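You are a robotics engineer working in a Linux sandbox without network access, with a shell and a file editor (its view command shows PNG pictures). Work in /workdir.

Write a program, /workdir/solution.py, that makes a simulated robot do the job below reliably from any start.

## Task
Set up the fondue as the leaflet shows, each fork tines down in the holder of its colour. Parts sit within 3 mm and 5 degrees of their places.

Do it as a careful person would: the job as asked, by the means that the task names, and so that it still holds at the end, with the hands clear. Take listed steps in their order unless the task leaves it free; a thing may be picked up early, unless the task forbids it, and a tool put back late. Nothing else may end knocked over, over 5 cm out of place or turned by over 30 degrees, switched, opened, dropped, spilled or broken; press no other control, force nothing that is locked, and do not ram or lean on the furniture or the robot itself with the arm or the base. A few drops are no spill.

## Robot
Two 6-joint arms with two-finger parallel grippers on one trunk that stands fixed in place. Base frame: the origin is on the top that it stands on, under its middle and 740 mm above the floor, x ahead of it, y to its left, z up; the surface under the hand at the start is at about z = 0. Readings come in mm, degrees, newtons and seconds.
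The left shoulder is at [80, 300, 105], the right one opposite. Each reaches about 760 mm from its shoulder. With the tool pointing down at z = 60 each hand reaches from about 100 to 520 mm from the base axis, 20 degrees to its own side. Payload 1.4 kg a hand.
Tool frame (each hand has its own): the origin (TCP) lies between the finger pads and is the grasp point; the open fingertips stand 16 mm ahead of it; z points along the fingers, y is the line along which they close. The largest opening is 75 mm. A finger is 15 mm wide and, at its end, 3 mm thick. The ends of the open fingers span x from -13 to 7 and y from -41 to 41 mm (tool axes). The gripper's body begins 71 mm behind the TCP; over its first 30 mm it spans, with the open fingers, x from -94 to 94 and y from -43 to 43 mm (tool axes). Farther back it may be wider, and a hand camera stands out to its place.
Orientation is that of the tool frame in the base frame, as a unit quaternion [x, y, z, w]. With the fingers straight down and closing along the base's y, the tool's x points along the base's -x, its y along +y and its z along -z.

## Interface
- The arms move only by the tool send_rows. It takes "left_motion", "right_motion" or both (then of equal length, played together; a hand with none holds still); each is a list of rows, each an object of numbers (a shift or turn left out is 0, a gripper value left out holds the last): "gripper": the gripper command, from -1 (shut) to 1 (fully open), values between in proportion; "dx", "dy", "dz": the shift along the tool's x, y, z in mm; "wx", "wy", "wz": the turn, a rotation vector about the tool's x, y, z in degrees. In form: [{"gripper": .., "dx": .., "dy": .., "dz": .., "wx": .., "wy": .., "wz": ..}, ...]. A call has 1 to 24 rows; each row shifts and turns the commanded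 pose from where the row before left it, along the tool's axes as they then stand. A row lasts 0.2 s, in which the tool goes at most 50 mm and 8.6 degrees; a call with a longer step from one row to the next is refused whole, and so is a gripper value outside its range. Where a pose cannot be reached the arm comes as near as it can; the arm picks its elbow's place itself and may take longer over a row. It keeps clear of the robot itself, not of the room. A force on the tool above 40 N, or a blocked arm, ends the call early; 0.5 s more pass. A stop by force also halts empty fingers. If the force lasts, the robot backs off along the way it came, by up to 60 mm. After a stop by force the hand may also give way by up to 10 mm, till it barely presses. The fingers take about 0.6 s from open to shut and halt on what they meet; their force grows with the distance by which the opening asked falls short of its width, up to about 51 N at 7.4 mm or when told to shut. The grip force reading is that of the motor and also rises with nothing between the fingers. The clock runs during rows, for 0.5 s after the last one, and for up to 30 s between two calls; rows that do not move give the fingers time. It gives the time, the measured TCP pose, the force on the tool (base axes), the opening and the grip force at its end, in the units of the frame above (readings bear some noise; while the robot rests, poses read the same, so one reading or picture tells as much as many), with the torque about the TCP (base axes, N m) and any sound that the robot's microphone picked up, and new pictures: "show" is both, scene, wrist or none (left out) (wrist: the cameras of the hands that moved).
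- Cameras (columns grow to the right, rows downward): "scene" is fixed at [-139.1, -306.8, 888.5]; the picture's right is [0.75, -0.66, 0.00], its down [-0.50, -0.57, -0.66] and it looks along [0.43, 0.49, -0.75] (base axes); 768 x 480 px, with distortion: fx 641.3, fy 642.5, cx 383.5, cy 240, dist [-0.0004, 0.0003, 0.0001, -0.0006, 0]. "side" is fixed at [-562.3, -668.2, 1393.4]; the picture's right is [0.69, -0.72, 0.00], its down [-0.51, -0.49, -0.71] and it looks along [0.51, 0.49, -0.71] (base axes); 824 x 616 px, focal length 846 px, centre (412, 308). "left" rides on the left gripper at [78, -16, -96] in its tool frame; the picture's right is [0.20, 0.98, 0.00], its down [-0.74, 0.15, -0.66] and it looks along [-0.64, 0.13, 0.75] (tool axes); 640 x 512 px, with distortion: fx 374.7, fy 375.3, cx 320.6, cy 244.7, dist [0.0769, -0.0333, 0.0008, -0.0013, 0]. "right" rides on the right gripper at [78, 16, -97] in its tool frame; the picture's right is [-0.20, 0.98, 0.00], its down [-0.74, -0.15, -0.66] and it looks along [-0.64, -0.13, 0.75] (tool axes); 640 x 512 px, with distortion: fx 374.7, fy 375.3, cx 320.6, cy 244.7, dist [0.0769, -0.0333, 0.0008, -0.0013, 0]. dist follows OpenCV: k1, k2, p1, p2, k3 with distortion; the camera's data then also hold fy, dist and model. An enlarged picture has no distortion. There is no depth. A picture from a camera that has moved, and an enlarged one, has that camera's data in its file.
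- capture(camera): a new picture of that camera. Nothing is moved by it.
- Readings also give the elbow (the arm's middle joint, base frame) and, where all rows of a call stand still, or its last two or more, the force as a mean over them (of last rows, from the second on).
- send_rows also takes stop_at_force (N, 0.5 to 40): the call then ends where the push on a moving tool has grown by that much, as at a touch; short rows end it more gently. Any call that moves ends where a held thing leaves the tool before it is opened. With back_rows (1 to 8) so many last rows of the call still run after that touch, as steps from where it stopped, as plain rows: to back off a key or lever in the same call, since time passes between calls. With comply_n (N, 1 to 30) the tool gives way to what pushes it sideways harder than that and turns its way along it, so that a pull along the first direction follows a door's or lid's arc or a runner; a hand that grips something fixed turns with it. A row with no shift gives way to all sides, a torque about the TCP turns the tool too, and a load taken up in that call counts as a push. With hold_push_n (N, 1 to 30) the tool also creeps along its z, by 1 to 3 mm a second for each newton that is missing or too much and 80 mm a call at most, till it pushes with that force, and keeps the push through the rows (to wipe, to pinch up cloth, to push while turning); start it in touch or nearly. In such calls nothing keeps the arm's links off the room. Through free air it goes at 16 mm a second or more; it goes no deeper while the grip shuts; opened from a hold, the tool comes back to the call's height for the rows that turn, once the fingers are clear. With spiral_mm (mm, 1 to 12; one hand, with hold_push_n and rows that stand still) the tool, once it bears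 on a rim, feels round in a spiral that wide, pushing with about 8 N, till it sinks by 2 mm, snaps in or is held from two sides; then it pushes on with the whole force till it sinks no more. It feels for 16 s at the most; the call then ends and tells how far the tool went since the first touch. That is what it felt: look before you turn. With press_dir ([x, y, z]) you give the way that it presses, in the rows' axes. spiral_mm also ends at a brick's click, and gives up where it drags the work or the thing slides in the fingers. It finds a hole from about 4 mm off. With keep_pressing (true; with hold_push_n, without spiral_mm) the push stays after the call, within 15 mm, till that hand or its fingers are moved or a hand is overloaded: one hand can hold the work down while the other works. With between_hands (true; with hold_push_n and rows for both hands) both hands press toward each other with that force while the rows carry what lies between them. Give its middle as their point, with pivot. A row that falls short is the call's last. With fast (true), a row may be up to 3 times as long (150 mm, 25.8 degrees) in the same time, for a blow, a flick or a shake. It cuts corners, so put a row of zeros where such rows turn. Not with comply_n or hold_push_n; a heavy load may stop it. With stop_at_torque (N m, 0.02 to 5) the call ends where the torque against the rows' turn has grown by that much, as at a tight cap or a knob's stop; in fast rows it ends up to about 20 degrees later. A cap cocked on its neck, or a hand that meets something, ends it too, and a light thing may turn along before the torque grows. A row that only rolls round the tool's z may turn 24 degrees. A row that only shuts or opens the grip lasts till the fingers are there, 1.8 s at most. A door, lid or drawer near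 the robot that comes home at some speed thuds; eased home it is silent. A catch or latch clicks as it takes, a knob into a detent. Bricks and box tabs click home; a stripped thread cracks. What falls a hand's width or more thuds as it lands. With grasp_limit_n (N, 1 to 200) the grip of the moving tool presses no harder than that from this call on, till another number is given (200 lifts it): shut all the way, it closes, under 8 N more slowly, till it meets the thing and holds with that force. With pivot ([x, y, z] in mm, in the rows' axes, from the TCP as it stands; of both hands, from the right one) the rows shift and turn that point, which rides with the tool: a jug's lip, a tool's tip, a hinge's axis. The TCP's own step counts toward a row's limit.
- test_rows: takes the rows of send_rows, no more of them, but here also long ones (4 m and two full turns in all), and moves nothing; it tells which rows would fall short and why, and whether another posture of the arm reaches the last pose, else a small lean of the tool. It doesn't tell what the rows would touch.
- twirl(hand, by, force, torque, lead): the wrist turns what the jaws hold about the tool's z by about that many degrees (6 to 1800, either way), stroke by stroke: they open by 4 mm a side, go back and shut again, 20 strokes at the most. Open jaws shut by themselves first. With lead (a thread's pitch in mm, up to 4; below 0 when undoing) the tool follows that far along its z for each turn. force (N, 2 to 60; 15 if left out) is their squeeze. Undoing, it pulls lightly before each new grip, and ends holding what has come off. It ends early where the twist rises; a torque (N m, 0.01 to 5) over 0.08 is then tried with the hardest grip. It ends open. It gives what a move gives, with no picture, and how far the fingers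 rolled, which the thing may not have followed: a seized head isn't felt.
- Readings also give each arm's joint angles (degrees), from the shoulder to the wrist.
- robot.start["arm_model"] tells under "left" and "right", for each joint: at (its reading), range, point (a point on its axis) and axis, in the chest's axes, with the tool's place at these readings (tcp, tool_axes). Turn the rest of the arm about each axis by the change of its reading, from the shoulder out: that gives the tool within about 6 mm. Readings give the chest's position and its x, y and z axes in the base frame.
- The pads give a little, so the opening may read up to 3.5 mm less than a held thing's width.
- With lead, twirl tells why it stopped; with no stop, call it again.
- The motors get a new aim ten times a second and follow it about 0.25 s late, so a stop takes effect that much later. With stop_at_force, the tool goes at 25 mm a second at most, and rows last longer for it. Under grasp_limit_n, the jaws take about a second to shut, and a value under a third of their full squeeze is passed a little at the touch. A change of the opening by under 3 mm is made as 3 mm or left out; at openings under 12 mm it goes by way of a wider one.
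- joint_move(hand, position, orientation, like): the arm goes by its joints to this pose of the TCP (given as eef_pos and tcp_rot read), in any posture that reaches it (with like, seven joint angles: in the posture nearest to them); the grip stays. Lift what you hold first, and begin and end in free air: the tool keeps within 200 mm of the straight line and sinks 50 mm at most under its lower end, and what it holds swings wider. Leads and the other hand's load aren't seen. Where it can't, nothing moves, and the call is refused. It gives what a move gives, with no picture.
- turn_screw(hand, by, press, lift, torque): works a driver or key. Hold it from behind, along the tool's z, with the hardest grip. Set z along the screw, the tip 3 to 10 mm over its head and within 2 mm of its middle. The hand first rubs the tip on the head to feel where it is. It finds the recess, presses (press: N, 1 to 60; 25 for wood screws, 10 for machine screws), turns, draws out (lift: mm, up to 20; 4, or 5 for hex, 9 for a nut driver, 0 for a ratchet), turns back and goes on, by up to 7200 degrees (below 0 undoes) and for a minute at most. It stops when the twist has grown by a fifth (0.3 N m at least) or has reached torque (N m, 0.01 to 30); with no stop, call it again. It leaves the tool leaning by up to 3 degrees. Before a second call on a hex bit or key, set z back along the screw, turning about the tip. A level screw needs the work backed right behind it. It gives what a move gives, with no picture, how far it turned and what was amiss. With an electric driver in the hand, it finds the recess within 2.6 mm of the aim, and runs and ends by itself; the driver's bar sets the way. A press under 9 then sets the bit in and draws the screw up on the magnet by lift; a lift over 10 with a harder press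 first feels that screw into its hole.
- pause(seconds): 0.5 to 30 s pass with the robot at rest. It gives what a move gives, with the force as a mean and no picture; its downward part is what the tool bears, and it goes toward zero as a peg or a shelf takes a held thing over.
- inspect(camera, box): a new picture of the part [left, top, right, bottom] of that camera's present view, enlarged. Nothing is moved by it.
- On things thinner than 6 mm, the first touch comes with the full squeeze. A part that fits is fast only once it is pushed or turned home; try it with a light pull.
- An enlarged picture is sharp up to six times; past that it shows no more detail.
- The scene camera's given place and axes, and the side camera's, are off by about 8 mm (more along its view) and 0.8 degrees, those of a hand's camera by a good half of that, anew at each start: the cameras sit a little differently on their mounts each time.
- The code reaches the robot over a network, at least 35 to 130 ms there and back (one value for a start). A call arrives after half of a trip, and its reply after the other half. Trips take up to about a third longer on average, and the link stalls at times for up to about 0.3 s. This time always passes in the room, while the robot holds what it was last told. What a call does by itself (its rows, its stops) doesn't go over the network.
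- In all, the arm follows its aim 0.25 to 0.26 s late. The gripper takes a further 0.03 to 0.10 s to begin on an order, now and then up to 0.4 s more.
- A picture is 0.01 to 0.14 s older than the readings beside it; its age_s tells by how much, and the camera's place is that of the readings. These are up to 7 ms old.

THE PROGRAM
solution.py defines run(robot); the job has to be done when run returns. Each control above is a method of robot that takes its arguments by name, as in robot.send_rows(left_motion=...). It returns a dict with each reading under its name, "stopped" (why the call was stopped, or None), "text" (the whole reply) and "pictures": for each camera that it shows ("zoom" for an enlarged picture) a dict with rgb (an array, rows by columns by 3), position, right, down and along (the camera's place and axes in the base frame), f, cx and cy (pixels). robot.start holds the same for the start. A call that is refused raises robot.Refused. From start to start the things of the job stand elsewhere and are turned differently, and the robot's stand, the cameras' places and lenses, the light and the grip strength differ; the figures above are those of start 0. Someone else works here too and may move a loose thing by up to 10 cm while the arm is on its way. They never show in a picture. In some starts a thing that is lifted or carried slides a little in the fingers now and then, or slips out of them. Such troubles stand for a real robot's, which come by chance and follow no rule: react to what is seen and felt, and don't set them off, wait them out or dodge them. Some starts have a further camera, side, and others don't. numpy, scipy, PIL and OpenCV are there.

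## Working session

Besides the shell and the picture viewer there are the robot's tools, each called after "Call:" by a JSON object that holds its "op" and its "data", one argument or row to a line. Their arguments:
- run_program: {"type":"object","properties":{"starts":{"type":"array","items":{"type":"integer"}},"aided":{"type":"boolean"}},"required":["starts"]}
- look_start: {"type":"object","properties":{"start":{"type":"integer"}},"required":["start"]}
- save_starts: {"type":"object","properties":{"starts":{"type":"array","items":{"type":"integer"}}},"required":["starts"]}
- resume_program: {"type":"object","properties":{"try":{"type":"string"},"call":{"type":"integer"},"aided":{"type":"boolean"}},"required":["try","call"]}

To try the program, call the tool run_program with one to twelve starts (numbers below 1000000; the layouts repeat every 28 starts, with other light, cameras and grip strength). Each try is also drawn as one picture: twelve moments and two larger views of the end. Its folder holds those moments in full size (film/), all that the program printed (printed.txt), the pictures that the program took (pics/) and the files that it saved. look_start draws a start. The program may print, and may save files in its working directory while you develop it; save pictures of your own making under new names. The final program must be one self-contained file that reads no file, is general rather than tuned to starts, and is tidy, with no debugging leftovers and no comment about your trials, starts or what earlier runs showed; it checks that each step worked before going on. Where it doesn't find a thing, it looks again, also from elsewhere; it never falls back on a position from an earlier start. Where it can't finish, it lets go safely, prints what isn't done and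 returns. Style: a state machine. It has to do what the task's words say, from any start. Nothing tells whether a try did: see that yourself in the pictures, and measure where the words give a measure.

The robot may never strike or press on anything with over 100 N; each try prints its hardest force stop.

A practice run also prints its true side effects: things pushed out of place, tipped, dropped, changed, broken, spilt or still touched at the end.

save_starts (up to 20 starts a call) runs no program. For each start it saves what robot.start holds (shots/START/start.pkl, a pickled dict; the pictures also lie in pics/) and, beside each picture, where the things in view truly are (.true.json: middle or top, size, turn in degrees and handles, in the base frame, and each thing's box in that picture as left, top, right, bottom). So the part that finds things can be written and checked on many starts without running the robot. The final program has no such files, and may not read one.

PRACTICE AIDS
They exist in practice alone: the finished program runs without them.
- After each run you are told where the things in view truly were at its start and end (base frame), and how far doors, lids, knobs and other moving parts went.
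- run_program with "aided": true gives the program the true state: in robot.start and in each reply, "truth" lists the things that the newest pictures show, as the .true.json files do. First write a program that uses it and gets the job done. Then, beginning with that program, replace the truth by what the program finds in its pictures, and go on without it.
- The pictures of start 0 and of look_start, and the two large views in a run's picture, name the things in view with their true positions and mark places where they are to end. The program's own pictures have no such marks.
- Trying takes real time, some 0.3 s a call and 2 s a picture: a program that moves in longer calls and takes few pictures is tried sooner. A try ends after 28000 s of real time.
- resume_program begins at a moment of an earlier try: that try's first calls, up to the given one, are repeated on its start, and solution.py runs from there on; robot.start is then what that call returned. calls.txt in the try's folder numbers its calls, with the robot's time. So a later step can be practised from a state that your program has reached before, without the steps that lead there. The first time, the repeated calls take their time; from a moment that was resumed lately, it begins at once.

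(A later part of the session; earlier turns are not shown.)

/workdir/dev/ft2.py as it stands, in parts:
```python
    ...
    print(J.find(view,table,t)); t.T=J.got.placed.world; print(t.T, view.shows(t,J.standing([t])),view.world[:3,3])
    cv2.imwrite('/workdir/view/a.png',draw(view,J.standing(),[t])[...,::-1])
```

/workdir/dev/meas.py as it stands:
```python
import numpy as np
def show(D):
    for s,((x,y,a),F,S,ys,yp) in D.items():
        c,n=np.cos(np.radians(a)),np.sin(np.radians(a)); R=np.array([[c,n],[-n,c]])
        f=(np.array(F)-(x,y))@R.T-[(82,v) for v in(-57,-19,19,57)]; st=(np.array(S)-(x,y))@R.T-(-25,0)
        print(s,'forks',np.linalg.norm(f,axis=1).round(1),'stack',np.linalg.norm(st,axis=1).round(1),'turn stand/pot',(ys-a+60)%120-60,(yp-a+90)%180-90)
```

Call:
{"op": "run_program", "data": {
  "starts": [454,456,457,458,459,460,461,462,463,464,465,474]
}}

```text
start 454: the program ran to its end; ended at 1126 s after 887 calls; force stops 0; side effects: none; picture: runs/042_start454/film.png
truly, at the start (base frame, mm): fondue slate middle [378.0, 214.0, 34.0], turned 83.0 degrees; blue fondue fork middle [440.0, -11.0, 15.0], turned -15.0 degrees; yellow fondue fork middle [370.0, 8.0, 15.0], turned -15.0 degrees; green fondue fork middle [474.0, -20.0, 15.0], turned -15.0 degrees; white fondue fork middle [405.0, -2.0, 15.0], turned -15.0 degrees; fondue burner middle [400.0, 384.0, 16.0], turned -101.0 degrees; flame ring middle [348.0, 507.0, 6.0], turned -119.0 degrees; pot stand middle [537.0, 427.0, 36.0], turned -70.0 degrees; fondue pot middle [602.0, -53.0, 28.0], turned -90.0 degrees; splash guard middle [501.0, -188.0, 12.0], turned -93.0 degrees; fondue lid middle [232.0, -66.0, 15.0], turned 26.0 degrees; new cone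 middle [288.0, -286.0, 17.0], turned -90.0 degrees; crank nut middle [236.0, -406.0, 125.0], turned -90.0 degrees; bridge bar middle [236.0, -406.0, 93.0], turned -90.0 degrees; leaflet middle [444.0, -496.0, 133.0], turned -109.0 degrees; coffee mill middle [236.0, -406.0, 63.0], turned -90.0 degrees
truly, at the end (base frame, mm): fondue slate middle [378.0, 214.0, 34.0], turned 83.0 degrees; blue fondue fork middle [444.0, 293.0, 93.0], turned 41.0 degrees; yellow fondue fork middle [407.0, 298.0, 92.0], turned 49.0 degrees; green fondue fork middle [368.0, 295.0, 93.0], turned 164.0 degrees; white fondue fork middle [327.0, 301.0, 93.0], turned 121.0 degrees; fondue burner middle [375.0, 189.0, 30.0], turned -124.0 degrees; flame ring middle [375.0, 189.0, 43.0], turned 174.0 degrees; pot stand middle [376.0, 190.0, 50.0], turned -37.0 degrees; fondue pot middle [376.0, 189.0, 106.0], turned 84.0 degrees; splash guard middle [376.0, 189.0, 139.0], turned 128.0 degrees; fondue lid middle [376.0, 190.0, 161.0], turned 65.0 degrees; crank nut middle [236.0, -406.0, 125.0], turned -90.0 degrees; mill crank middle [196.0, -406.0, 121.0], turned -180.0 degrees; bridge bar middle [236.0, -406.0, 93.0], turned -90.0 degrees; coffee mill middle [236.0, -406.0, 63.0], turned -90.0 degrees; new cone middle [288.0, -286.0, 17.0], turned -90.0 degrees
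Setback in place: the pot is not in its seat
Setback in place: the pot is not in its seat
Setback in place: the pot is not in its seat
The fondue is set up.

start 456: the program ran to its end; ended at 964 s after 710 calls; force stops 0; side effects: none; picture: runs/042_start456/film.png
truly, at the start (base frame, mm): fondue slate middle [286.0, 222.0, 34.0], turned -95.0 degrees; blue fondue fork middle [373.0, 0.0, 15.0], turned -11.0 degrees; yellow fondue fork middle [302.0, 14.0, 15.0], turned -11.0 degrees; green fondue fork middle [408.0, -7.0, 15.0], turned -11.0 degrees; white fondue fork middle [338.0, 7.0, 15.0], turned -11.0 degrees; fondue burner middle [271.0, 393.0, 16.0], turned -29.0 degrees; flame ring middle [265.0, 497.0, 6.0], turned 156.0 degrees; pot stand middle [477.0, 428.0, 36.0], turned -76.0 degrees; fondue pot middle [552.0, -53.0, 28.0], turned -90.0 degrees; splash guard middle [494.0, -185.0, 12.0], turned -93.0 degrees; fondue lid middle [220.0, -120.0, 15.0], turned -9.0 degrees; new cone middle [238.0, -286.0, 17.0], turned -90.0 degrees; leaflet middle [644.0, 232.0, 133.0], turned -109.0 degrees; fork rest middle [355.0, -3.0, 6.0], turned -101.0 degrees; crank nut middle [186.0, -406.0, 125.0], turned -90.0 degrees; leaflet middle [394.0, -496.0, 133.0], turned -109.0 degrees
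truly, at the end (base frame, mm): fondue slate middle [286.0, 222.0, 34.0], turned -95.0 degrees; blue fondue fork middle [226.0, 143.0, 92.0], turned -116.0 degrees; yellow fondue fork middle [262.0, 138.0, 93.0], turned -117.0 degrees; green fondue fork middle [302.0, 136.0, 92.0], turned -121.0 degrees; white fondue fork middle [338.0, 132.0, 93.0], turned -122.0 degrees; fondue burner middle [288.0, 246.0, 30.0], turned -94.0 degrees; flame ring middle [289.0, 247.0, 43.0], turned 85.0 degrees; pot stand middle [288.0, 246.0, 50.0], turned -95.0 degrees; fondue pot middle [288.0, 245.0, 106.0], turned -95.0 degrees; splash guard middle [288.0, 245.0, 139.0], turned 147.0 degrees; fondue lid middle [288.0, 245.0, 161.0], turned 76.0 degrees; bridge bar middle [186.0, -406.0, 93.0], turned -90.0 degrees; mill crank middle [146.0, -406.0, 121.0], turned -180.0 degrees; leaflet middle [394.0, -496.0, 133.0], turned -109.0 degrees; coffee mill middle [186.0, -406.0, 63.0], turned -90.0 degrees; new cone middle [238.0, -286.0, 17.0], turned -90.0 degrees
The fondue is set up.

start 457: the program ran to its end; ended at 1105 s after 846 calls; force stops 0; side effects: none; picture: runs/042_start457/film.png
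truly, at the start (base frame, mm): fondue slate middle [447.0, 227.0, 34.0], turned -90.0 degrees; blue fondue fork middle [438.0, 13.0, 15.0], turned -2.0 degrees; yellow fondue fork middle [367.0, 16.0, 15.0], turned -2.0 degrees; green fondue fork middle [474.0, 12.0, 15.0], turned -2.0 degrees; white fondue fork middle [403.0, 15.0, 15.0], turned -2.0 degrees; fondue burner middle [284.0, 255.0, 16.0], turned 81.0 degrees; flame ring middle [316.0, 362.0, 6.0], turned -88.0 degrees; pot stand middle [526.0, 438.0, 36.0], turned -79.0 degrees; fondue pot middle [602.0, -59.0, 28.0], turned -90.0 degrees; splash guard middle [536.0, -188.0, 12.0], turned -93.0 degrees; fondue lid middle [236.0, -146.0, 15.0], turned 180.0 degrees; new cone middle [288.0, -286.0, 17.0], turned -90.0 degrees; crank nut middle [236.0, -406.0, 125.0], turned -90.0 degrees; bridge bar middle [236.0, -406.0, 93.0], turned -90.0 degrees; leaflet middle [449.0, -496.0, 133.0], turned -110.0 degrees; coffee mill middle [236.0, -406.0, 63.0], turned -90.0 degrees
truly, at the end (base frame, mm): fondue slate middle [447.0, 227.0, 34.0], turned -90.0 degrees; blue fondue fork middle [386.0, 146.0, 93.0], turned 105.0 degrees; yellow fondue fork middle [431.0, 147.0, 93.0], turned -68.0 degrees; green fondue fork middle [466.0, 140.0, 92.0], turned -166.0 degrees; white fondue fork middle [504.0, 141.0, 92.0], turned -171.0 degrees; fondue burner middle [447.0, 252.0, 30.0], turned 142.0 degrees; flame ring middle [447.0, 251.0, 43.0], turned -135.0 degrees; pot stand middle [447.0, 252.0, 50.0], turned -90.0 degrees; fondue pot middle [447.0, 253.0, 106.0], turned 91.0 degrees; splash guard middle [447.0, 253.0, 139.0], turned 73.0 degrees; fondue lid middle [447.0, 252.0, 161.0], turned -89.0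 degrees; crank nut middle [236.0, -406.0, 125.0], turned -90.0 degrees; mill crank middle [196.0, -406.0, 121.0], turned -180.0 degrees; bridge bar middle [236.0, -406.0, 93.0], turned -90.0 degrees; coffee mill middle [236.0, -406.0, 63.0], turned -90.0 degrees; new cone middle [288.0, -286.0, 17.0], turned -90.0 degrees
Setback in pick: the flame ring is not where it was
The fondue is set up.

start 458: the program ran to its end; ended at 1148 s after 796 calls; force stops 0; side effects: none; picture: runs/042_start458/film.png
truly, at the start (base frame, mm): fondue slate middle [497.0, 477.0, 34.0], turned -90.0 degrees; blue fondue fork middle [479.0, 240.0, 15.0], turned -1.0 degrees; yellow fondue fork middle [407.0, 241.0, 15.0], turned -1.0 degrees; green fondue fork middle [515.0, 240.0, 15.0], turned -1.0 degrees; white fondue fork middle [443.0, 241.0, 15.0], turned -1.0 degrees; fondue burner middle [350.0, 655.0, 16.0], turned -24.0 degrees; flame ring middle [330.0, 484.0, 6.0], turned -60.0 degrees; pot stand middle [561.0, 676.0, 36.0], turned -102.0 degrees; fondue pot middle [645.0, 160.0, 28.0], turned -99.0 degrees; splash guard middle [466.0, 76.0, 12.0], turned 166.0 degrees; fondue lid middle [326.0, 358.0, 15.0], turned 171.0 degrees; leaflet middle [494.0, -246.0, 133.0], turned -109.0 degrees; crank nut middle [286.0, -156.0, 125.0], turned -90.0 degrees; bridge bar middle [286.0, -156.0, 93.0], turned -90.0 degrees; coffee mill middle [286.0, -156.0, 63.0], turned -90.0 degrees; mill crank middle [246.0, -156.0, 121.0], turned -180.0 degrees
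truly, at the end (base frame, mm): fondue slate middle [497.0, 477.0, 34.0], turned -90.0 degrees; blue fondue fork middle [435.0, 395.0, 92.0], turned 92.0 degrees; yellow fondue fork middle [477.0, 392.0, 93.0], turned -175.0 degrees; green fondue fork middle [515.0, 392.0, 93.0], turned 172.0 degrees; white fondue fork middle [554.0, 391.0, 92.0], turned -180.0 degrees; fondue burner middle [497.0, 503.0, 30.0], turned -39.0 degrees; flame ring middle [497.0, 502.0, 43.0], turned -45.0 degrees; pot stand middle [496.0, 503.0, 50.0], turned -90.0 degrees; fondue pot middle [497.0, 503.0, 106.0], turned -89.0 degrees; splash guard middle [497.0, 503.0, 139.0], turned -164.0 degrees; fondue lid middle [497.0, 503.0, 161.0], turned -112.0 degrees; crank nut middle [286.0, -156.0, 125.0], turned -90.0 degrees; mill crank middle [246.0, -156.0, 121.0], turned -180.0 degrees; bridge bar middle [286.0, -156.0, 93.0], turned -90.0 degrees; yellow tray middle [248.0, -326.0, 11.0], turned -90.0 degrees; leaflet middle [494.0, -246.0, 133.0], turned -109.0 degrees
Setback in place: the flame ring or its seat is not where it was
Setback in place: the flame ring or its seat is not where it was
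Setback in place: the stand does not go down
Setback in place: the stand does not go down
Setback in place: the stand does not go down
The fondue is set up.

start 459: the program ran to its end; ended at 1087 s after 810 calls; force stops 0; side effects: none; picture: runs/042_start459/film.png
truly, at the start (base frame, mm): fondue slate middle [350.0, 200.0, 34.0], turned -8.0 degrees; blue fondue fork middle [302.0, -2.0, 15.0], turned 31.0 degrees; yellow fondue fork middle [241.0, -39.0, 15.0], turned 31.0 degrees; green fondue fork middle [333.0, 17.0, 15.0], turned 31.0 degrees; white fondue fork middle [272.0, -21.0, 15.0], turned 31.0 degrees; fondue burner middle [328.0, 392.0, 16.0], turned 68.0 degrees; flame ring middle [357.0, 488.0, 6.0], turned -10.0 degrees; pot stand middle [479.0, 401.0, 36.0], turned -83.0 degrees; fondue pot middle [550.0, -61.0, 28.0], turned -90.0 degrees; splash guard middle [472.0, -188.0, 12.0], turned -90.0 degrees; fondue lid middle [353.0, -186.0, 15.0], turned 2.0 degrees; new cone middle [238.0, -286.0, 17.0], turned -90.0 degrees; leaflet middle [644.0, 232.0, 133.0], turned -109.0 degrees; fork rest middle [291.0, -16.0, 6.0], turned -59.0 degrees; crank nut middle [186.0, -406.0, 125.0], turned -90.0 degrees; leaflet middle [394.0, -496.0, 133.0], turned -109.0 degrees
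truly, at the end (base frame, mm): fondue slate middle [350.0, 200.0, 34.0], turned -8.0 degrees; blue fondue fork middle [424.0, 129.0, 93.0], turned 165.0 degrees; yellow fondue fork middle [433.0, 172.0, 92.0], turned -68.0 degrees; green fondue fork middle [435.0, 204.0, 92.0], turned -175.0 degrees; white fondue fork middle [441.0, 248.0, 93.0], turned -26.0 degrees; fondue burner middle [326.0, 203.0, 30.0], turned 15.0 degrees; flame ring middle [326.0, 203.0, 43.0], turned -143.0 degrees; pot stand middle [326.0, 204.0, 50.0], turned -128.0 degrees; fondue pot middle [326.0, 202.0, 106.0], turned -7.0 degrees; splash guard middle [326.0, 202.0, 139.0], turned 172.0 degrees; fondue lid middle [327.0, 202.0, 161.0], turned 9.0 degrees; crank nut middle [186.0, -406.0, 125.0], turned -90.0 degrees; bridge bar middle [186.0, -406.0, 93.0], turned -90.0 degrees; mill crank middle [146.0, -406.0, 121.0], turned -180.0 degrees; leaflet middle [394.0, -496.0, 133.0], turned -109.0 degrees; new cone middle [238.0, -286.0, 17.0], turned -90.0 degrees
The fondue is set up.

start 460: the program ran to its end; ended at 921 s after 678 calls; force stops 0; side effects: none; picture: runs/042_start460/film.png
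truly, at the start (base frame, mm): fondue slate middle [330.0, 236.0, 34.0], turned -107.0 degrees; blue fondue fork middle [424.0, 1.0, 15.0], turned 7.0 degrees; yellow fondue fork middle [353.0, -7.0, 15.0], turned 7.0 degrees; green fondue fork middle [460.0, 5.0, 15.0], turned 7.0 degrees; white fondue fork middle [388.0, -3.0, 15.0], turned 7.0 degrees; fondue burner middle [376.0, 415.0, 16.0], turned -30.0 degrees; flame ring middle [265.0, 453.0, 6.0], turned -63.0 degrees; pot stand middle [524.0, 402.0, 36.0], turned -79.0 degrees; fondue pot middle [585.0, -62.0, 28.0], turned -89.0 degrees; splash guard middle [532.0, -193.0, 12.0], turned -92.0 degrees; fondue lid middle [304.0, -158.0, 15.0], turned -149.0 degrees; new cone middle [288.0, -286.0, 17.0], turned -90.0 degrees; crank nut middle [236.0, -406.0, 125.0], turned -90.0 degrees; bridge bar middle [236.0, -406.0, 93.0], turned -90.0 degrees; leaflet middle [444.0, -496.0, 133.0], turned -109.0 degrees; coffee mill middle [236.0, -406.0, 63.0], turned -90.0 degrees
truly, at the end (base frame, mm): fondue slate middle [330.0, 236.0, 34.0], turned -107.0 degrees; blue fondue fork middle [256.0, 172.0, 92.0], turned -120.0 degrees; yellow fondue fork middle [290.0, 159.0, 93.0], turned -120.0 degrees; green fondue fork middle [326.0, 149.0, 93.0], turned -143.0 degrees; white fondue fork middle [363.0, 138.0, 93.0], turned -129.0 degrees; fondue burner middle [338.0, 260.0, 30.0], turned -60.0 degrees; flame ring middle [338.0, 260.0, 43.0], turned -152.0 degrees; pot stand middle [337.0, 260.0, 50.0], turned -107.0 degrees; fondue pot middle [338.0, 261.0, 106.0], turned 74.0 degrees; splash guard middle [338.0, 261.0, 139.0], turned 148.0 degrees; fondue lid middle [338.0, 261.0, 161.0], turned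 -89.0 degrees; crank nut middle [236.0, -406.0, 125.0], turned -90.0 degrees; mill crank middle [196.0, -406.0, 121.0], turned -180.0 degrees; bridge bar middle [236.0, -406.0, 93.0], turned -90.0 degrees; coffee mill middle [236.0, -406.0, 63.0], turned -90.0 degrees; new cone middle [288.0, -286.0, 17.0], turned -90.0 degrees
The fondue is set up.

start 461: the program ran to its end; ended at 981 s after 690 calls; force stops 0; side effects: none; picture: runs/042_start461/film.png
truly, at the start (base frame, mm): fondue slate middle [393.0, 214.0, 34.0], turned -89.0 degrees; blue fondue fork middle [340.0, -30.0, 15.0], turned -3.0 degrees; yellow fondue fork middle [268.0, -26.0, 15.0], turned -3.0 degrees; green fondue fork middle [376.0, -32.0, 15.0], turned -3.0 degrees; white fondue fork middle [304.0, -28.0, 15.0], turned -3.0 degrees; fondue burner middle [250.0, 385.0, 16.0], turned -113.0 degrees; flame ring middle [211.0, 501.0, 6.0], turned -67.0 degrees; pot stand middle [458.0, 430.0, 36.0], turned -63.0 degrees; fondue pot middle [552.0, -53.0, 28.0], turned -90.0 degrees; splash guard middle [483.0, -189.0, 12.0], turned -86.0 degrees; fondue lid middle [307.0, -200.0, 15.0], turned -83.0 degrees; new cone middle [238.0, -286.0, 17.0], turned -90.0 degrees; fork rest middle [323.0, -36.0, 6.0], turned -93.0 degrees; leaflet middle [644.0, 232.0, 133.0], turned -109.0 degrees; crank nut middle [186.0, -406.0, 125.0], turned -90.0 degrees; bridge bar middle [186.0, -406.0, 93.0], turned -90.0 degrees
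truly, at the end (base frame, mm): fondue slate middle [393.0, 214.0, 34.0], turned -89.0 degrees; blue fondue fork middle [341.0, 128.0, 92.0], turned -125.0 degrees; yellow fondue fork middle [379.0, 128.0, 93.0], turned -131.0 degrees; green fondue fork middle [417.0, 134.0, 93.0], turned -51.0 degrees; white fondue fork middle [454.0, 136.0, 92.0], turned -26.0 degrees; fondue burner middle [393.0, 238.0, 30.0], turned 172.0 degrees; flame ring middle [394.0, 238.0, 43.0], turned -179.0 degrees; pot stand middle [392.0, 239.0, 50.0], turned -89.0 degrees; fondue pot middle [392.0, 239.0, 106.0], turned -89.0 degrees; splash guard middle [392.0, 239.0, 139.0], turned 127.0 degrees; fondue lid middle [393.0, 239.0, 161.0], turned -21.0 degrees; crank nut middle [186.0, -406.0, 125.0], turned -90.0 degrees; bridge bar middle [186.0, -406.0, 93.0], turned -90.0 degrees; mill crank middle [146.0, -406.0, 121.0], turned -180.0 degrees; leaflet middle [394.0, -496.0, 133.0], turned -109.0 degrees; coffee mill middle [186.0, -406.0, 63.0], turned -90.0 degrees
The fondue is set up.

start 462: the program ran to its end; ended at 1165 s after 836 calls; force stops 0; side effects: none; picture: runs/042_start462/film.png
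truly, at the start (base frame, mm): fondue slate middle [397.0, 227.0, 34.0], turned -90.0 degrees; blue fondue fork middle [387.0, 11.0, 15.0], turned 3.0 degrees; yellow fondue fork middle [315.0, 8.0, 15.0], turned 3.0 degrees; green fondue fork middle [423.0, 13.0, 15.0], turned 3.0 degrees; white fondue fork middle [351.0, 10.0, 15.0], turned 3.0 degrees; fondue burner middle [344.0, 461.0, 16.0], turned 179.0 degrees; flame ring middle [228.0, 183.0, 6.0], turned 24.0 degrees; pot stand middle [465.0, 413.0, 36.0], turned -86.0 degrees; fondue pot middle [552.0, -53.0, 28.0], turned -90.0 degrees; splash guard middle [532.0, -187.0, 12.0], turned 95.0 degrees; fondue lid middle [301.0, -153.0, 15.0], turned 165.0 degrees; new cone middle [238.0, -286.0, 17.0], turned -90.0 degrees; leaflet middle [644.0, 232.0, 133.0], turned -109.0 degrees; fork rest middle [370.0, 4.0, 6.0], turned -87.0 degrees; crank nut middle [186.0, -406.0, 125.0], turned -90.0 degrees; leaflet middle [394.0, -496.0, 133.0], turned -109.0 degrees
truly, at the end (base frame, mm): fondue slate middle [397.0, 227.0, 34.0], turned -90.0 degrees; blue fondue fork middle [344.0, 143.0, 92.0], turned 65.0 degrees; yellow fondue fork middle [378.0, 141.0, 93.0], turned -59.0 degrees; green fondue fork middle [414.0, 142.0, 92.0], turned 157.0 degrees; white fondue fork middle [452.0, 141.0, 92.0], turned 179.0 degrees; fondue burner middle [397.0, 252.0, 30.0], turned 163.0 degrees; flame ring middle [397.0, 252.0, 43.0], turned 0.0 degrees; pot stand middle [396.0, 252.0, 50.0], turned -90.0 degrees; fondue pot middle [396.0, 251.0, 106.0], turned -91.0 degrees; splash guard middle [396.0, 251.0, 139.0], turned -42.0 degrees; fondue lid middle [396.0, 251.0, 161.0], turned -151.0 degrees; crank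 nut middle [186.0, -406.0, 125.0], turned -90.0 degrees; bridge bar middle [186.0, -406.0, 93.0], turned -90.0 degrees; mill crank middle [146.0, -406.0, 121.0], turned -180.0 degrees; leaflet middle [394.0, -496.0, 133.0], turned -109.0 degrees; new cone middle [238.0, -286.0, 17.0], turned -90.0 degrees
Setback in pick: stopped in row 7 (left hand): the held thing left the tool; the commanded pose is now the measured one
Setback in place: stopped in row 5 (left hand): the held thing left the tool; the commanded pose is now the measured one
Setback in place: stopped in row 14 (left hand): the held thing left the tool; the commanded pose is now the measured one
Setback in pick: the fingers don't get round the white fork
The fondue is set up.

start 463: the program ran to its end; ended at 932 s after 691 calls; force stops 0; side effects: none; picture: runs/042_start463/film.png
truly, at the start (base frame, mm): fondue slate middle [447.0, 227.0, 34.0], turned -90.0 degrees; blue fondue fork middle [421.0, -14.0, 15.0], turned 9.0 degrees; yellow fondue fork middle [350.0, -24.0, 15.0], turned 9.0 degrees; green fondue fork middle [457.0, -8.0, 15.0], turned 9.0 degrees; white fondue fork middle [385.0, -19.0, 15.0], turned 9.0 degrees; fondue burner middle [317.0, 555.0, 16.0], turned 60.0 degrees; flame ring middle [337.0, 377.0, 6.0], turned -179.0 degrees; pot stand middle [526.0, 432.0, 36.0], turned -78.0 degrees; fondue pot middle [602.0, -53.0, 28.0], turned -90.0 degrees; splash guard middle [475.0, -189.0, 12.0], turned -85.0 degrees; fondue lid middle [226.0, -143.0, 15.0], turned -86.0 degrees; new cone middle [288.0, -286.0, 17.0], turned -90.0 degrees; crank nut middle [236.0, -406.0, 125.0], turned -90.0 degrees; bridge bar middle [236.0, -406.0, 93.0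], turned -90.0 degrees; leaflet middle [444.0, -496.0, 133.0], turned -109.0 degrees; coffee mill middle [236.0, -406.0, 63.0], turned -90.0 degrees
truly, at the end (base frame, mm): fondue slate middle [447.0, 227.0, 34.0], turned -90.0 degrees; blue fondue fork middle [387.0, 142.0, 93.0], turned 157.0 degrees; yellow fondue fork middle [428.0, 141.0, 93.0], turned -157.0 degrees; green fondue fork middle [465.0, 141.0, 93.0], turned -164.0 degrees; white fondue fork middle [503.0, 141.0, 92.0], turned 180.0 degrees; fondue burner middle [447.0, 252.0, 30.0], turned -120.0 degrees; flame ring middle [447.0, 251.0, 43.0], turned 135.0 degrees; pot stand middle [446.0, 252.0, 50.0], turned -90.0 degrees; fondue pot middle [447.0, 252.0, 106.0], turned 90.0 degrees; splash guard middle [447.0, 252.0, 139.0], turned 133.0 degrees; fondue lid middle [447.0, 252.0, 161.0], turned -26.0 degrees; crank nut middle [236.0, -406.0, 125.0], turned -90.0 degrees; mill crank middle [196.0, -406.0, 121.0], turned -180.0 degrees; bridge bar middle [236.0, -406.0, 93.0], turned -90.0 degrees; coffee mill middle [236.0, -406.0, 63.0], turned -90.0 degrees; new cone middle [288.0, -286.0, 17.0], turned -90.0 degrees
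The fondue is set up.

start 464: the program ran to its end; ended at 1039 s after 771 calls; force stops 0; side effects: none; picture: runs/042_start464/film.png
truly, at the start (base frame, mm): fondue slate middle [447.0, 227.0, 34.0], turned -90.0 degrees; blue fondue fork middle [412.0, 9.0, 15.0], turned 35.0 degrees; yellow fondue fork middle [353.0, -33.0, 15.0], turned 35.0 degrees; green fondue fork middle [441.0, 30.0, 15.0], turned 35.0 degrees; white fondue fork middle [383.0, -12.0, 15.0], turned 35.0 degrees; fondue burner middle [284.0, 159.0, 16.0], turned -106.0 degrees; flame ring middle [291.0, 332.0, 6.0], turned -141.0 degrees; pot stand middle [482.0, 440.0, 36.0], turned -68.0 degrees; fondue pot middle [594.0, -58.0, 28.0], turned -94.0 degrees; splash guard middle [522.0, -188.0, 12.0], turned -90.0 degrees; fondue lid middle [241.0, -158.0, 15.0], turned 102.0 degrees; new cone middle [288.0, -286.0, 17.0], turned -90.0 degrees; bridge bar middle [236.0, -406.0, 93.0], turned -90.0 degrees; leaflet middle [448.0, -496.0, 133.0], turned -110.0 degrees; coffee mill middle [236.0, -406.0, 63.0], turned -90.0 degrees; leaflet middle [694.0, 232.0, 133.0], turned -109.0 degrees
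truly, at the end (base frame, mm): fondue slate middle [447.0, 227.0, 34.0], turned -90.0 degrees; blue fondue fork middle [389.0, 141.0, 92.0], turned 180.0 degrees; yellow fondue fork middle [428.0, 141.0, 93.0], turned -166.0 degrees; green fondue fork middle [465.0, 141.0, 92.0], turned 169.0 degrees; white fondue fork middle [504.0, 141.0, 93.0], turned -172.0 degrees; fondue burner middle [446.0, 252.0, 30.0], turned -29.0 degrees; flame ring middle [446.0, 252.0, 43.0], turned 135.0 degrees; pot stand middle [447.0, 252.0, 50.0], turned -90.0 degrees; fondue pot middle [447.0, 252.0, 106.0], turned -90.0 degrees; splash guard middle [446.0, 252.0, 139.0], turned -59.0 degrees; fondue lid middle [447.0, 252.0, 161.0], turned -130.0 degrees; bridge bar middle [236.0, -406.0, 93.0], turned -90.0 degrees; coffee mill middle [236.0, -406.0, 63.0], turned -90.0 degrees; new cone middle [288.0, -286.0, 17.0], turned -90.0 degrees; leaflet middle [448.0, -496.0, 133.0], turned -110.0 degrees; yellow tray middle [198.0, -576.0, 11.0], turned -90.0 degrees
Setback in pick: stopped in row 7 (left hand): the held thing left the tool; the commanded pose is now the measured one
Setback in place: stopped in row 10 (left hand): the held thing left the tool; the commanded pose is now the measured one
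The fondue is set up.

start 465: the program ran to its end; ended at 1051 s after 782 calls; force stops 0; side effects: none; picture: runs/042_start465/film.png
truly, at the start (base frame, mm): fondue slate middle [421.0, 215.0, 34.0], turned -100.0 degrees; blue fondue fork middle [448.0, -1.0, 15.0], turned 0.0 degrees; yellow fondue fork middle [376.0, -1.0, 15.0], turned 0.0 degrees; green fondue fork middle [484.0, -1.0, 15.0], turned 0.0 degrees; white fondue fork middle [412.0, -1.0, 15.0], turned 0.0 degrees; fondue burner middle [264.0, 414.0, 16.0], turned -30.0 degrees; flame ring middle [369.0, 490.0, 6.0], turned -24.0 degrees; pot stand middle [527.0, 432.0, 36.0], turned -76.0 degrees; fondue pot middle [602.0, -53.0, 28.0], turned -90.0 degrees; splash guard middle [515.0, -182.0, 12.0], turned -88.0 degrees; fondue lid middle [391.0, -141.0, 15.0], turned -174.0 degrees; new cone middle [288.0, -286.0, 17.0], turned -90.0 degrees; crank nut middle [236.0, -406.0, 125.0], turned -90.0 degrees; bridge bar middle [236.0, -406.0, 93.0], turned -90.0 degrees; leaflet middle [444.0, -496.0, 133.0], turned -109.0 degrees; coffee mill middle [236.0, -406.0, 63.0], turned -90.0 degrees
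truly, at the end (base frame, mm): fondue slate middle [421.0, 215.0, 34.0], turned -100.0 degrees; blue fondue fork middle [354.0, 142.0, 92.0], turned -127.0 degrees; yellow fondue fork middle [390.0, 134.0, 92.0], turned -155.0 degrees; green fondue fork middle [426.0, 127.0, 93.0], turned -153.0 degrees; white fondue fork middle [463.0, 120.0, 93.0], turned -168.0 degrees; fondue burner middle [426.0, 239.0, 30.0], turned -159.0 degrees; flame ring middle [426.0, 239.0, 43.0], turned -100.0 degrees; pot stand middle [426.0, 240.0, 50.0], turned -100.0 degrees; fondue pot middle [427.0, 240.0, 106.0], turned 79.0 degrees; splash guard middle [427.0, 240.0, 139.0], turned 155.0 degrees; fondue lid middle [427.0, 240.0, 161.0], turned -139.0 degrees; crank nut middle [236.0, -406.0, 125.0], turned -90.0 degrees; mill crank middle [196.0, -406.0, 121.0], turned -180.0 degrees; bridge bar middle [236.0, -406.0, 93.0], turned -90.0 degrees; coffee mill middle [236.0, -406.0, 63.0], turned -90.0 degrees; new cone middle [288.0, -286.0, 17.0], turned -90.0 degrees
Setback in place: the flame ring or its seat is not where it was
Setback in place: stopped in row 5 (left hand): the held thing left the tool; the commanded pose is now the measured one
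The fondue is set up.

start 474: the program ran to its end; ended at 1086 s after 786 calls; force stops 0; side effects: none; picture: runs/042_start474/film.png
truly, at the start (base frame, mm): fondue slate middle [366.0, 216.0, 34.0], turned -17.0 degrees; blue fondue fork middle [453.0, -2.0, 15.0], turned -4.0 degrees; yellow fondue fork middle [381.0, 3.0, 15.0], turned -4.0 degrees; green fondue fork middle [489.0, -5.0, 15.0], turned -4.0 degrees; white fondue fork middle [417.0, 0.0, 15.0], turned -4.0 degrees; fondue burner middle [386.0, 521.0, 16.0], turned 20.0 degrees; flame ring middle [396.0, 413.0, 6.0], turned 66.0 degrees; pot stand middle [537.0, 427.0, 36.0], turned -70.0 degrees; fondue pot middle [598.0, -54.0, 28.0], turned -89.0 degrees; splash guard middle [504.0, -191.0, 12.0], turned -94.0 degrees; fondue lid middle [240.0, -29.0, 15.0], turned -137.0 degrees; new cone middle [288.0, -286.0, 17.0], turned -90.0 degrees; crank nut middle [236.0, -406.0, 125.0], turned -90.0 degrees; bridge bar middle [236.0, -406.0, 93.0], turned -90.0 degrees; leaflet middle [447.0, -497.0, 133.0], turned -110.0 degrees; coffee mill middle [236.0, -406.0, 63.0], turned -90.0 degrees
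truly, at the end (base frame, mm): fondue slate middle [366.0, 216.0, 34.0], turned -17.0 degrees; blue fondue fork middle [431.0, 137.0, 93.0], turned -85.0 degrees; yellow fondue fork middle [442.0, 172.0, 93.0], turned -101.0 degrees; green fondue fork middle [452.0, 213.0, 93.0], turned -30.0 degrees; white fondue fork middle [463.0, 251.0, 93.0], turned 17.0 degrees; fondue burner middle [342.0, 223.0, 30.0], turned -28.0 degrees; flame ring middle [343.0, 223.0, 43.0], turned 28.0 degrees; pot stand middle [343.0, 224.0, 50.0], turned -17.0 degrees; fondue pot middle [343.0, 223.0, 106.0], turned -18.0 degrees; splash guard middle [343.0, 223.0, 139.0], turned 148.0 degrees; fondue lid middle [344.0, 223.0, 161.0], turned -80.0 degrees; crank nut middle [236.0, -406.0, 125.0], turned -90.0 degrees; mill crank middle [196.0, -406.0, 121.0], turned -180.0 degrees; bridge bar middle [236.0, -406.0, 93.0], turned -90.0 degrees; coffee mill middle [236.0, -406.0, 63.0], turned -90.0 degrees; new cone middle [288.0, -286.0, 17.0], turned -90.0 degrees
Setback in pick: stopped in row 11 (right hand): the held thing left the tool; the commanded pose is now the measured one
The fondue is set up.
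```

```bash
cd /workdir/dev; cmp ../solution.py ../runs/042_start454/solution.py && echo same
cat > m042.py <<'E'
from meas import show
show({454:((378,214,83),[(444,293),(407,298),(368,295),(327,301)],[(375,189),(375,189),(376,190),(376,189),(376,189),(376,190)],-37,84),
456:((286,222,-95),[(226,143),(262,138),(302,136),(338,132)],[(288,246),(289,247),(288,246),(288,245),(288,245),(288,245)],-95,-95),
457:((447,227,-90),[(386,146),(431,147),(466,140),(504,141)],[(447,252),(447,251),(447,252),(447,253),(447,253),(447,252)],-90,91),
458:((497,477,-90),[(435,395),(477,392),(515,392),(554,391)],[(497,503),(497,502),(496,503),(497,503),(497,503),(497,503)],-90,-89),
459:((350,200,-8),[(424,129),(433,172),(435,204),(441,248)],[(326,203),(326,203),(326,204),(326,202),(326,202),(327,202)],-128,-7),
460:((330,236,-107),[(256,172),(290,159),(326,149),(363,138)],[(338,260),(338,260),(337,260),(338,261),(338,261),(338,261)],-107,74),
461:((393,214,-89),[(341,128),(379,128),(417,134),(454,136)],[(393,238),(394,238),(392,239),(392,239),(392,239),(393,239)],-89,-89),
462:((397,227,-90),[(344,143),(378,141),(414,142),(452,141)],[(397,252),(397,252),(396,252),(396,251),(396,251),(396,251)],-90,-91),
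463:((447,227,-90),[(387,142),(428,141),(465,141),(503,141)],[(447,252),(447,251),(446,252),(447,252),(447,252),(447,252)],-90,90),
464:((447,227,-90),[(389,141),(428,141),(465,141),(504,141)],[(446,252),(446,252),(447,252),(447,252),(446,252),(447,252)],-90,-90),
465:((421,215,-100),[(354,142),(390,134),(426,127),(463,120)],[(426,239),(426,239),(426,240),(427,240),(427,240),(427,240)],-100,79),
474:((366,216,-17),[(431,137),(442,172),(452,213),(463,251)],[(342,223),(343,223),(343,224),(343,223),(343,223),(344,223)],-17,-18)})
E
python m042.py
python - <<'E'
import cv2,numpy as np,glob
ims=[]
for d in sorted(glob.glob('/workdir/runs/042_*')):
    im=cv2.imread(sorted(glob.glob(d+'/film/*.png'))[-1]); im=(255*(im/255.)**0.75).astype('uint8')
    h,w=im.shape[:2]; im=cv2.resize(im[:int(h*.8),int(w*.1):int(w*.85)],(420,280),interpolation=cv2.INTER_AREA); cv2.putText(im,d[-3:],(5,20),0,.7,(0,255,255),2); ims.append(im)
cv2.imwrite('/workdir/view/a.png',np.vstack([np.hstack(ims[i:i+4]) for i in(0,4,8)]))
E
```

```text
same
454 forks [4.6 4.9 2.9 4.6] stack [0.2 0.2 1.3 1.1 1.1 1.3] turn stand/pot 0 1
456 forks [4.5 4.5 5.  4.1] stack [0.9 0.8 0.9 1.9 1.9 1.9] turn stand/pot 0 0
457 forks [4.1 3.6 5.  4. ] stack [0. 1. 0. 1. 1. 0.] turn stand/pot 0 1
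458 forks [5.  3.2 3.2 4. ] stack [1.  0.  1.4 1.  1.  1. ] turn stand/pot 0 1
459 forks [3.2 5.  3.6 3.5] stack [0.9 0.9 0.9 1.7 1.7 2.3] turn stand/pot 0 1
460 forks [5.  4.7 3.5 3.8] stack [0.7 0.7 0.3 1.3 1.3 1.3] turn stand/pot 0 1
461 forks [4.7 5.1 3.9 3.9] stack [1.1 1.7 0.6 0.6 0.6 0.4] turn stand/pot 0 0
462 forks [4.5 4.  3.6 4.5] stack [0.  0.  1.  1.4 1.4 1.4] turn stand/pot 0 -1
463 forks [4.2 4.  4.1 4.1] stack [0. 1. 1. 0. 0. 0.] turn stand/pot 0 0
464 forks [4.1 4.  4.1 4. ] stack [1. 1. 0. 0. 1. 0.] turn stand/pot 0 0
465 forks [4.  4.  4.  4.3] stack [0.9 0.9 0.8 1.7 1.7 1.7] turn stand/pot 0 -1
474 forks [3.3 3.6 3.5 4.9] stack [0.3 1.  1.1 1.  1.  1.9] turn stand/pot 0 -1
```

View /workdir/view/a.png

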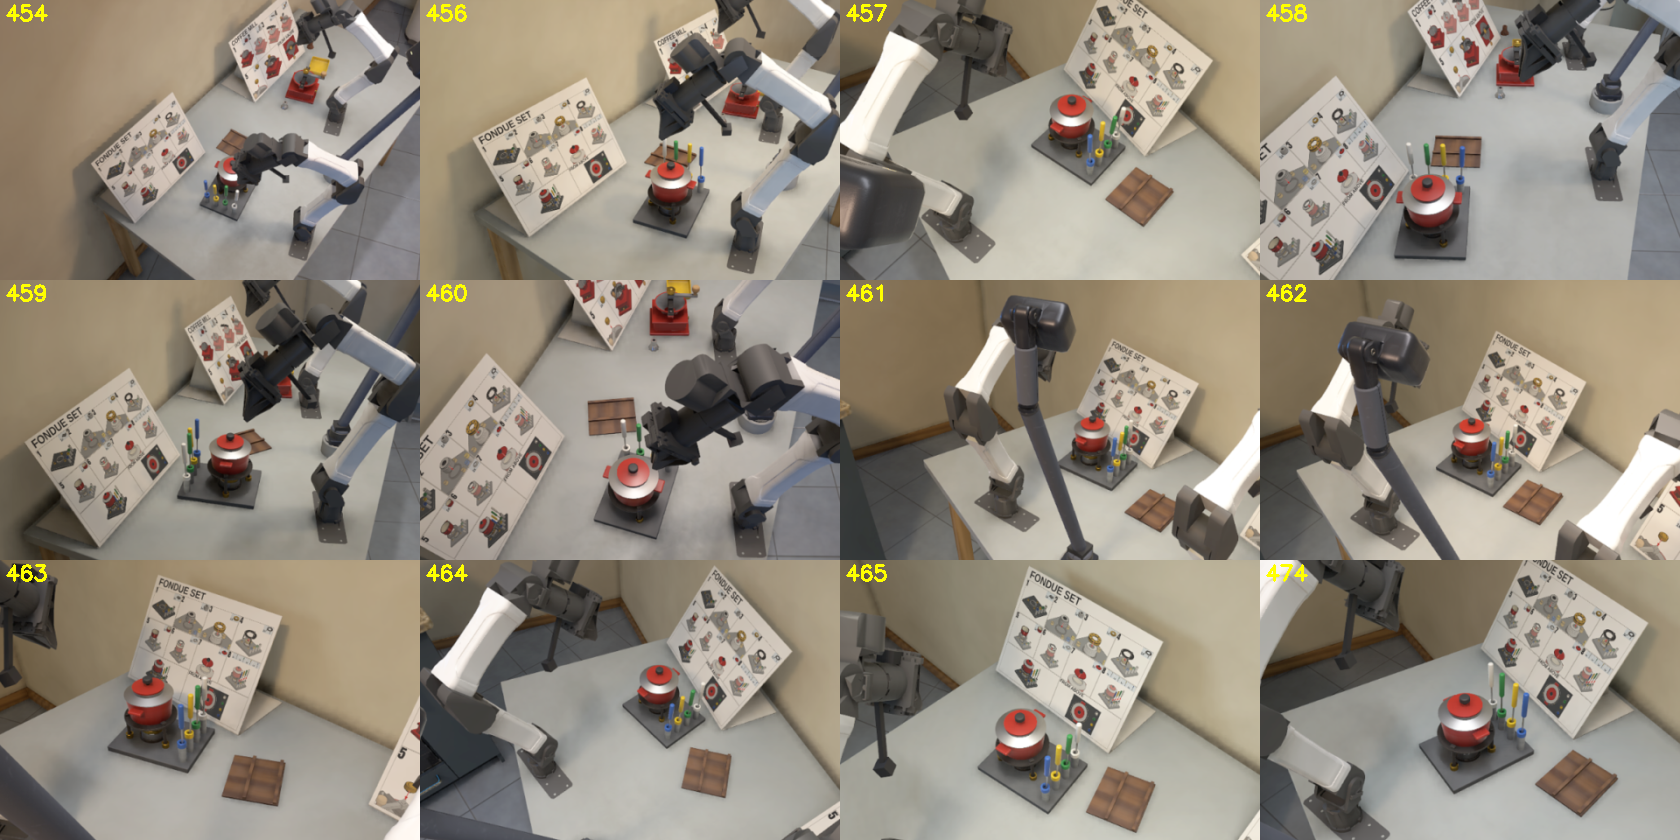

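```bash
cd /workdir; cmp solution.py runs/042_start454/solution.py && echo same; wc solution.py; ls runs | tail -20
```

```text
same
  2149  13971 113034 solution.py
037_start452
037_start453
037_start455
037_start466
038_start446
039_start446
040_start446
041_start446
042_start454
042_start456
042_start457
042_start458
042_start459
042_start460
042_start461
042_start462
042_start463
042_start464
042_start465
042_start474
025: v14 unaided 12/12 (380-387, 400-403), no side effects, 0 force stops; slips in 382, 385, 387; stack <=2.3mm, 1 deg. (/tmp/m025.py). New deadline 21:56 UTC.
026: v14 unaided 404-407 + 390-395, 397, 399
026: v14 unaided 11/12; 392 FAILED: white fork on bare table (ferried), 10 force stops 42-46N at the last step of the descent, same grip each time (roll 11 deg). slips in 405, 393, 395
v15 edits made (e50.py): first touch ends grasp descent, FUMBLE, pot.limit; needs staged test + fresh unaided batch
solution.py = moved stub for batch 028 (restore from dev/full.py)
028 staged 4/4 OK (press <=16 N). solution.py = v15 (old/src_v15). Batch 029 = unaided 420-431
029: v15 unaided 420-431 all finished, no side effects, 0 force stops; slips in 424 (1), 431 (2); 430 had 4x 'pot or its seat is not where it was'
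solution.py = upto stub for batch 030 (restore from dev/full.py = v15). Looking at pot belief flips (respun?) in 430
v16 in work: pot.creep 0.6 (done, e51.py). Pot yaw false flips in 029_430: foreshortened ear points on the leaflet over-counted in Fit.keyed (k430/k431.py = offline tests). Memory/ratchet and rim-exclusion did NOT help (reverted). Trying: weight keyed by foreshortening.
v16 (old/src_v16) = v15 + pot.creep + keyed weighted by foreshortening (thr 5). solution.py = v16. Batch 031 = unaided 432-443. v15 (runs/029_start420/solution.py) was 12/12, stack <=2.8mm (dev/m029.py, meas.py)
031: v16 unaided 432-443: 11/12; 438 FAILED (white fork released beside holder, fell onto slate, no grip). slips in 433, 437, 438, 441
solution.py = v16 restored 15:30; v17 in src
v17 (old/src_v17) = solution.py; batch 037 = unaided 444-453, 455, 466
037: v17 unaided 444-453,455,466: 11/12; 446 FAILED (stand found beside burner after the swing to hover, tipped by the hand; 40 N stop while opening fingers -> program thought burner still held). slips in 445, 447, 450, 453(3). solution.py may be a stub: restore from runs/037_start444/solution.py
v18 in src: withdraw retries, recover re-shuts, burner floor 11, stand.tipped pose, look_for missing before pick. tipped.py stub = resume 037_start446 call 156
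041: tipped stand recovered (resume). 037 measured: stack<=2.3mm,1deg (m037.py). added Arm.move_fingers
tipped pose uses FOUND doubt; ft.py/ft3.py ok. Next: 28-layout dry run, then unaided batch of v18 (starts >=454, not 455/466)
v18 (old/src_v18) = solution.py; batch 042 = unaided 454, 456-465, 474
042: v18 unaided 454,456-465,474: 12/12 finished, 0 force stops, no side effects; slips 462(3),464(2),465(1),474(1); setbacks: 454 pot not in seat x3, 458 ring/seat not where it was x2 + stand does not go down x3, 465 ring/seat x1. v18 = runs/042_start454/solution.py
```

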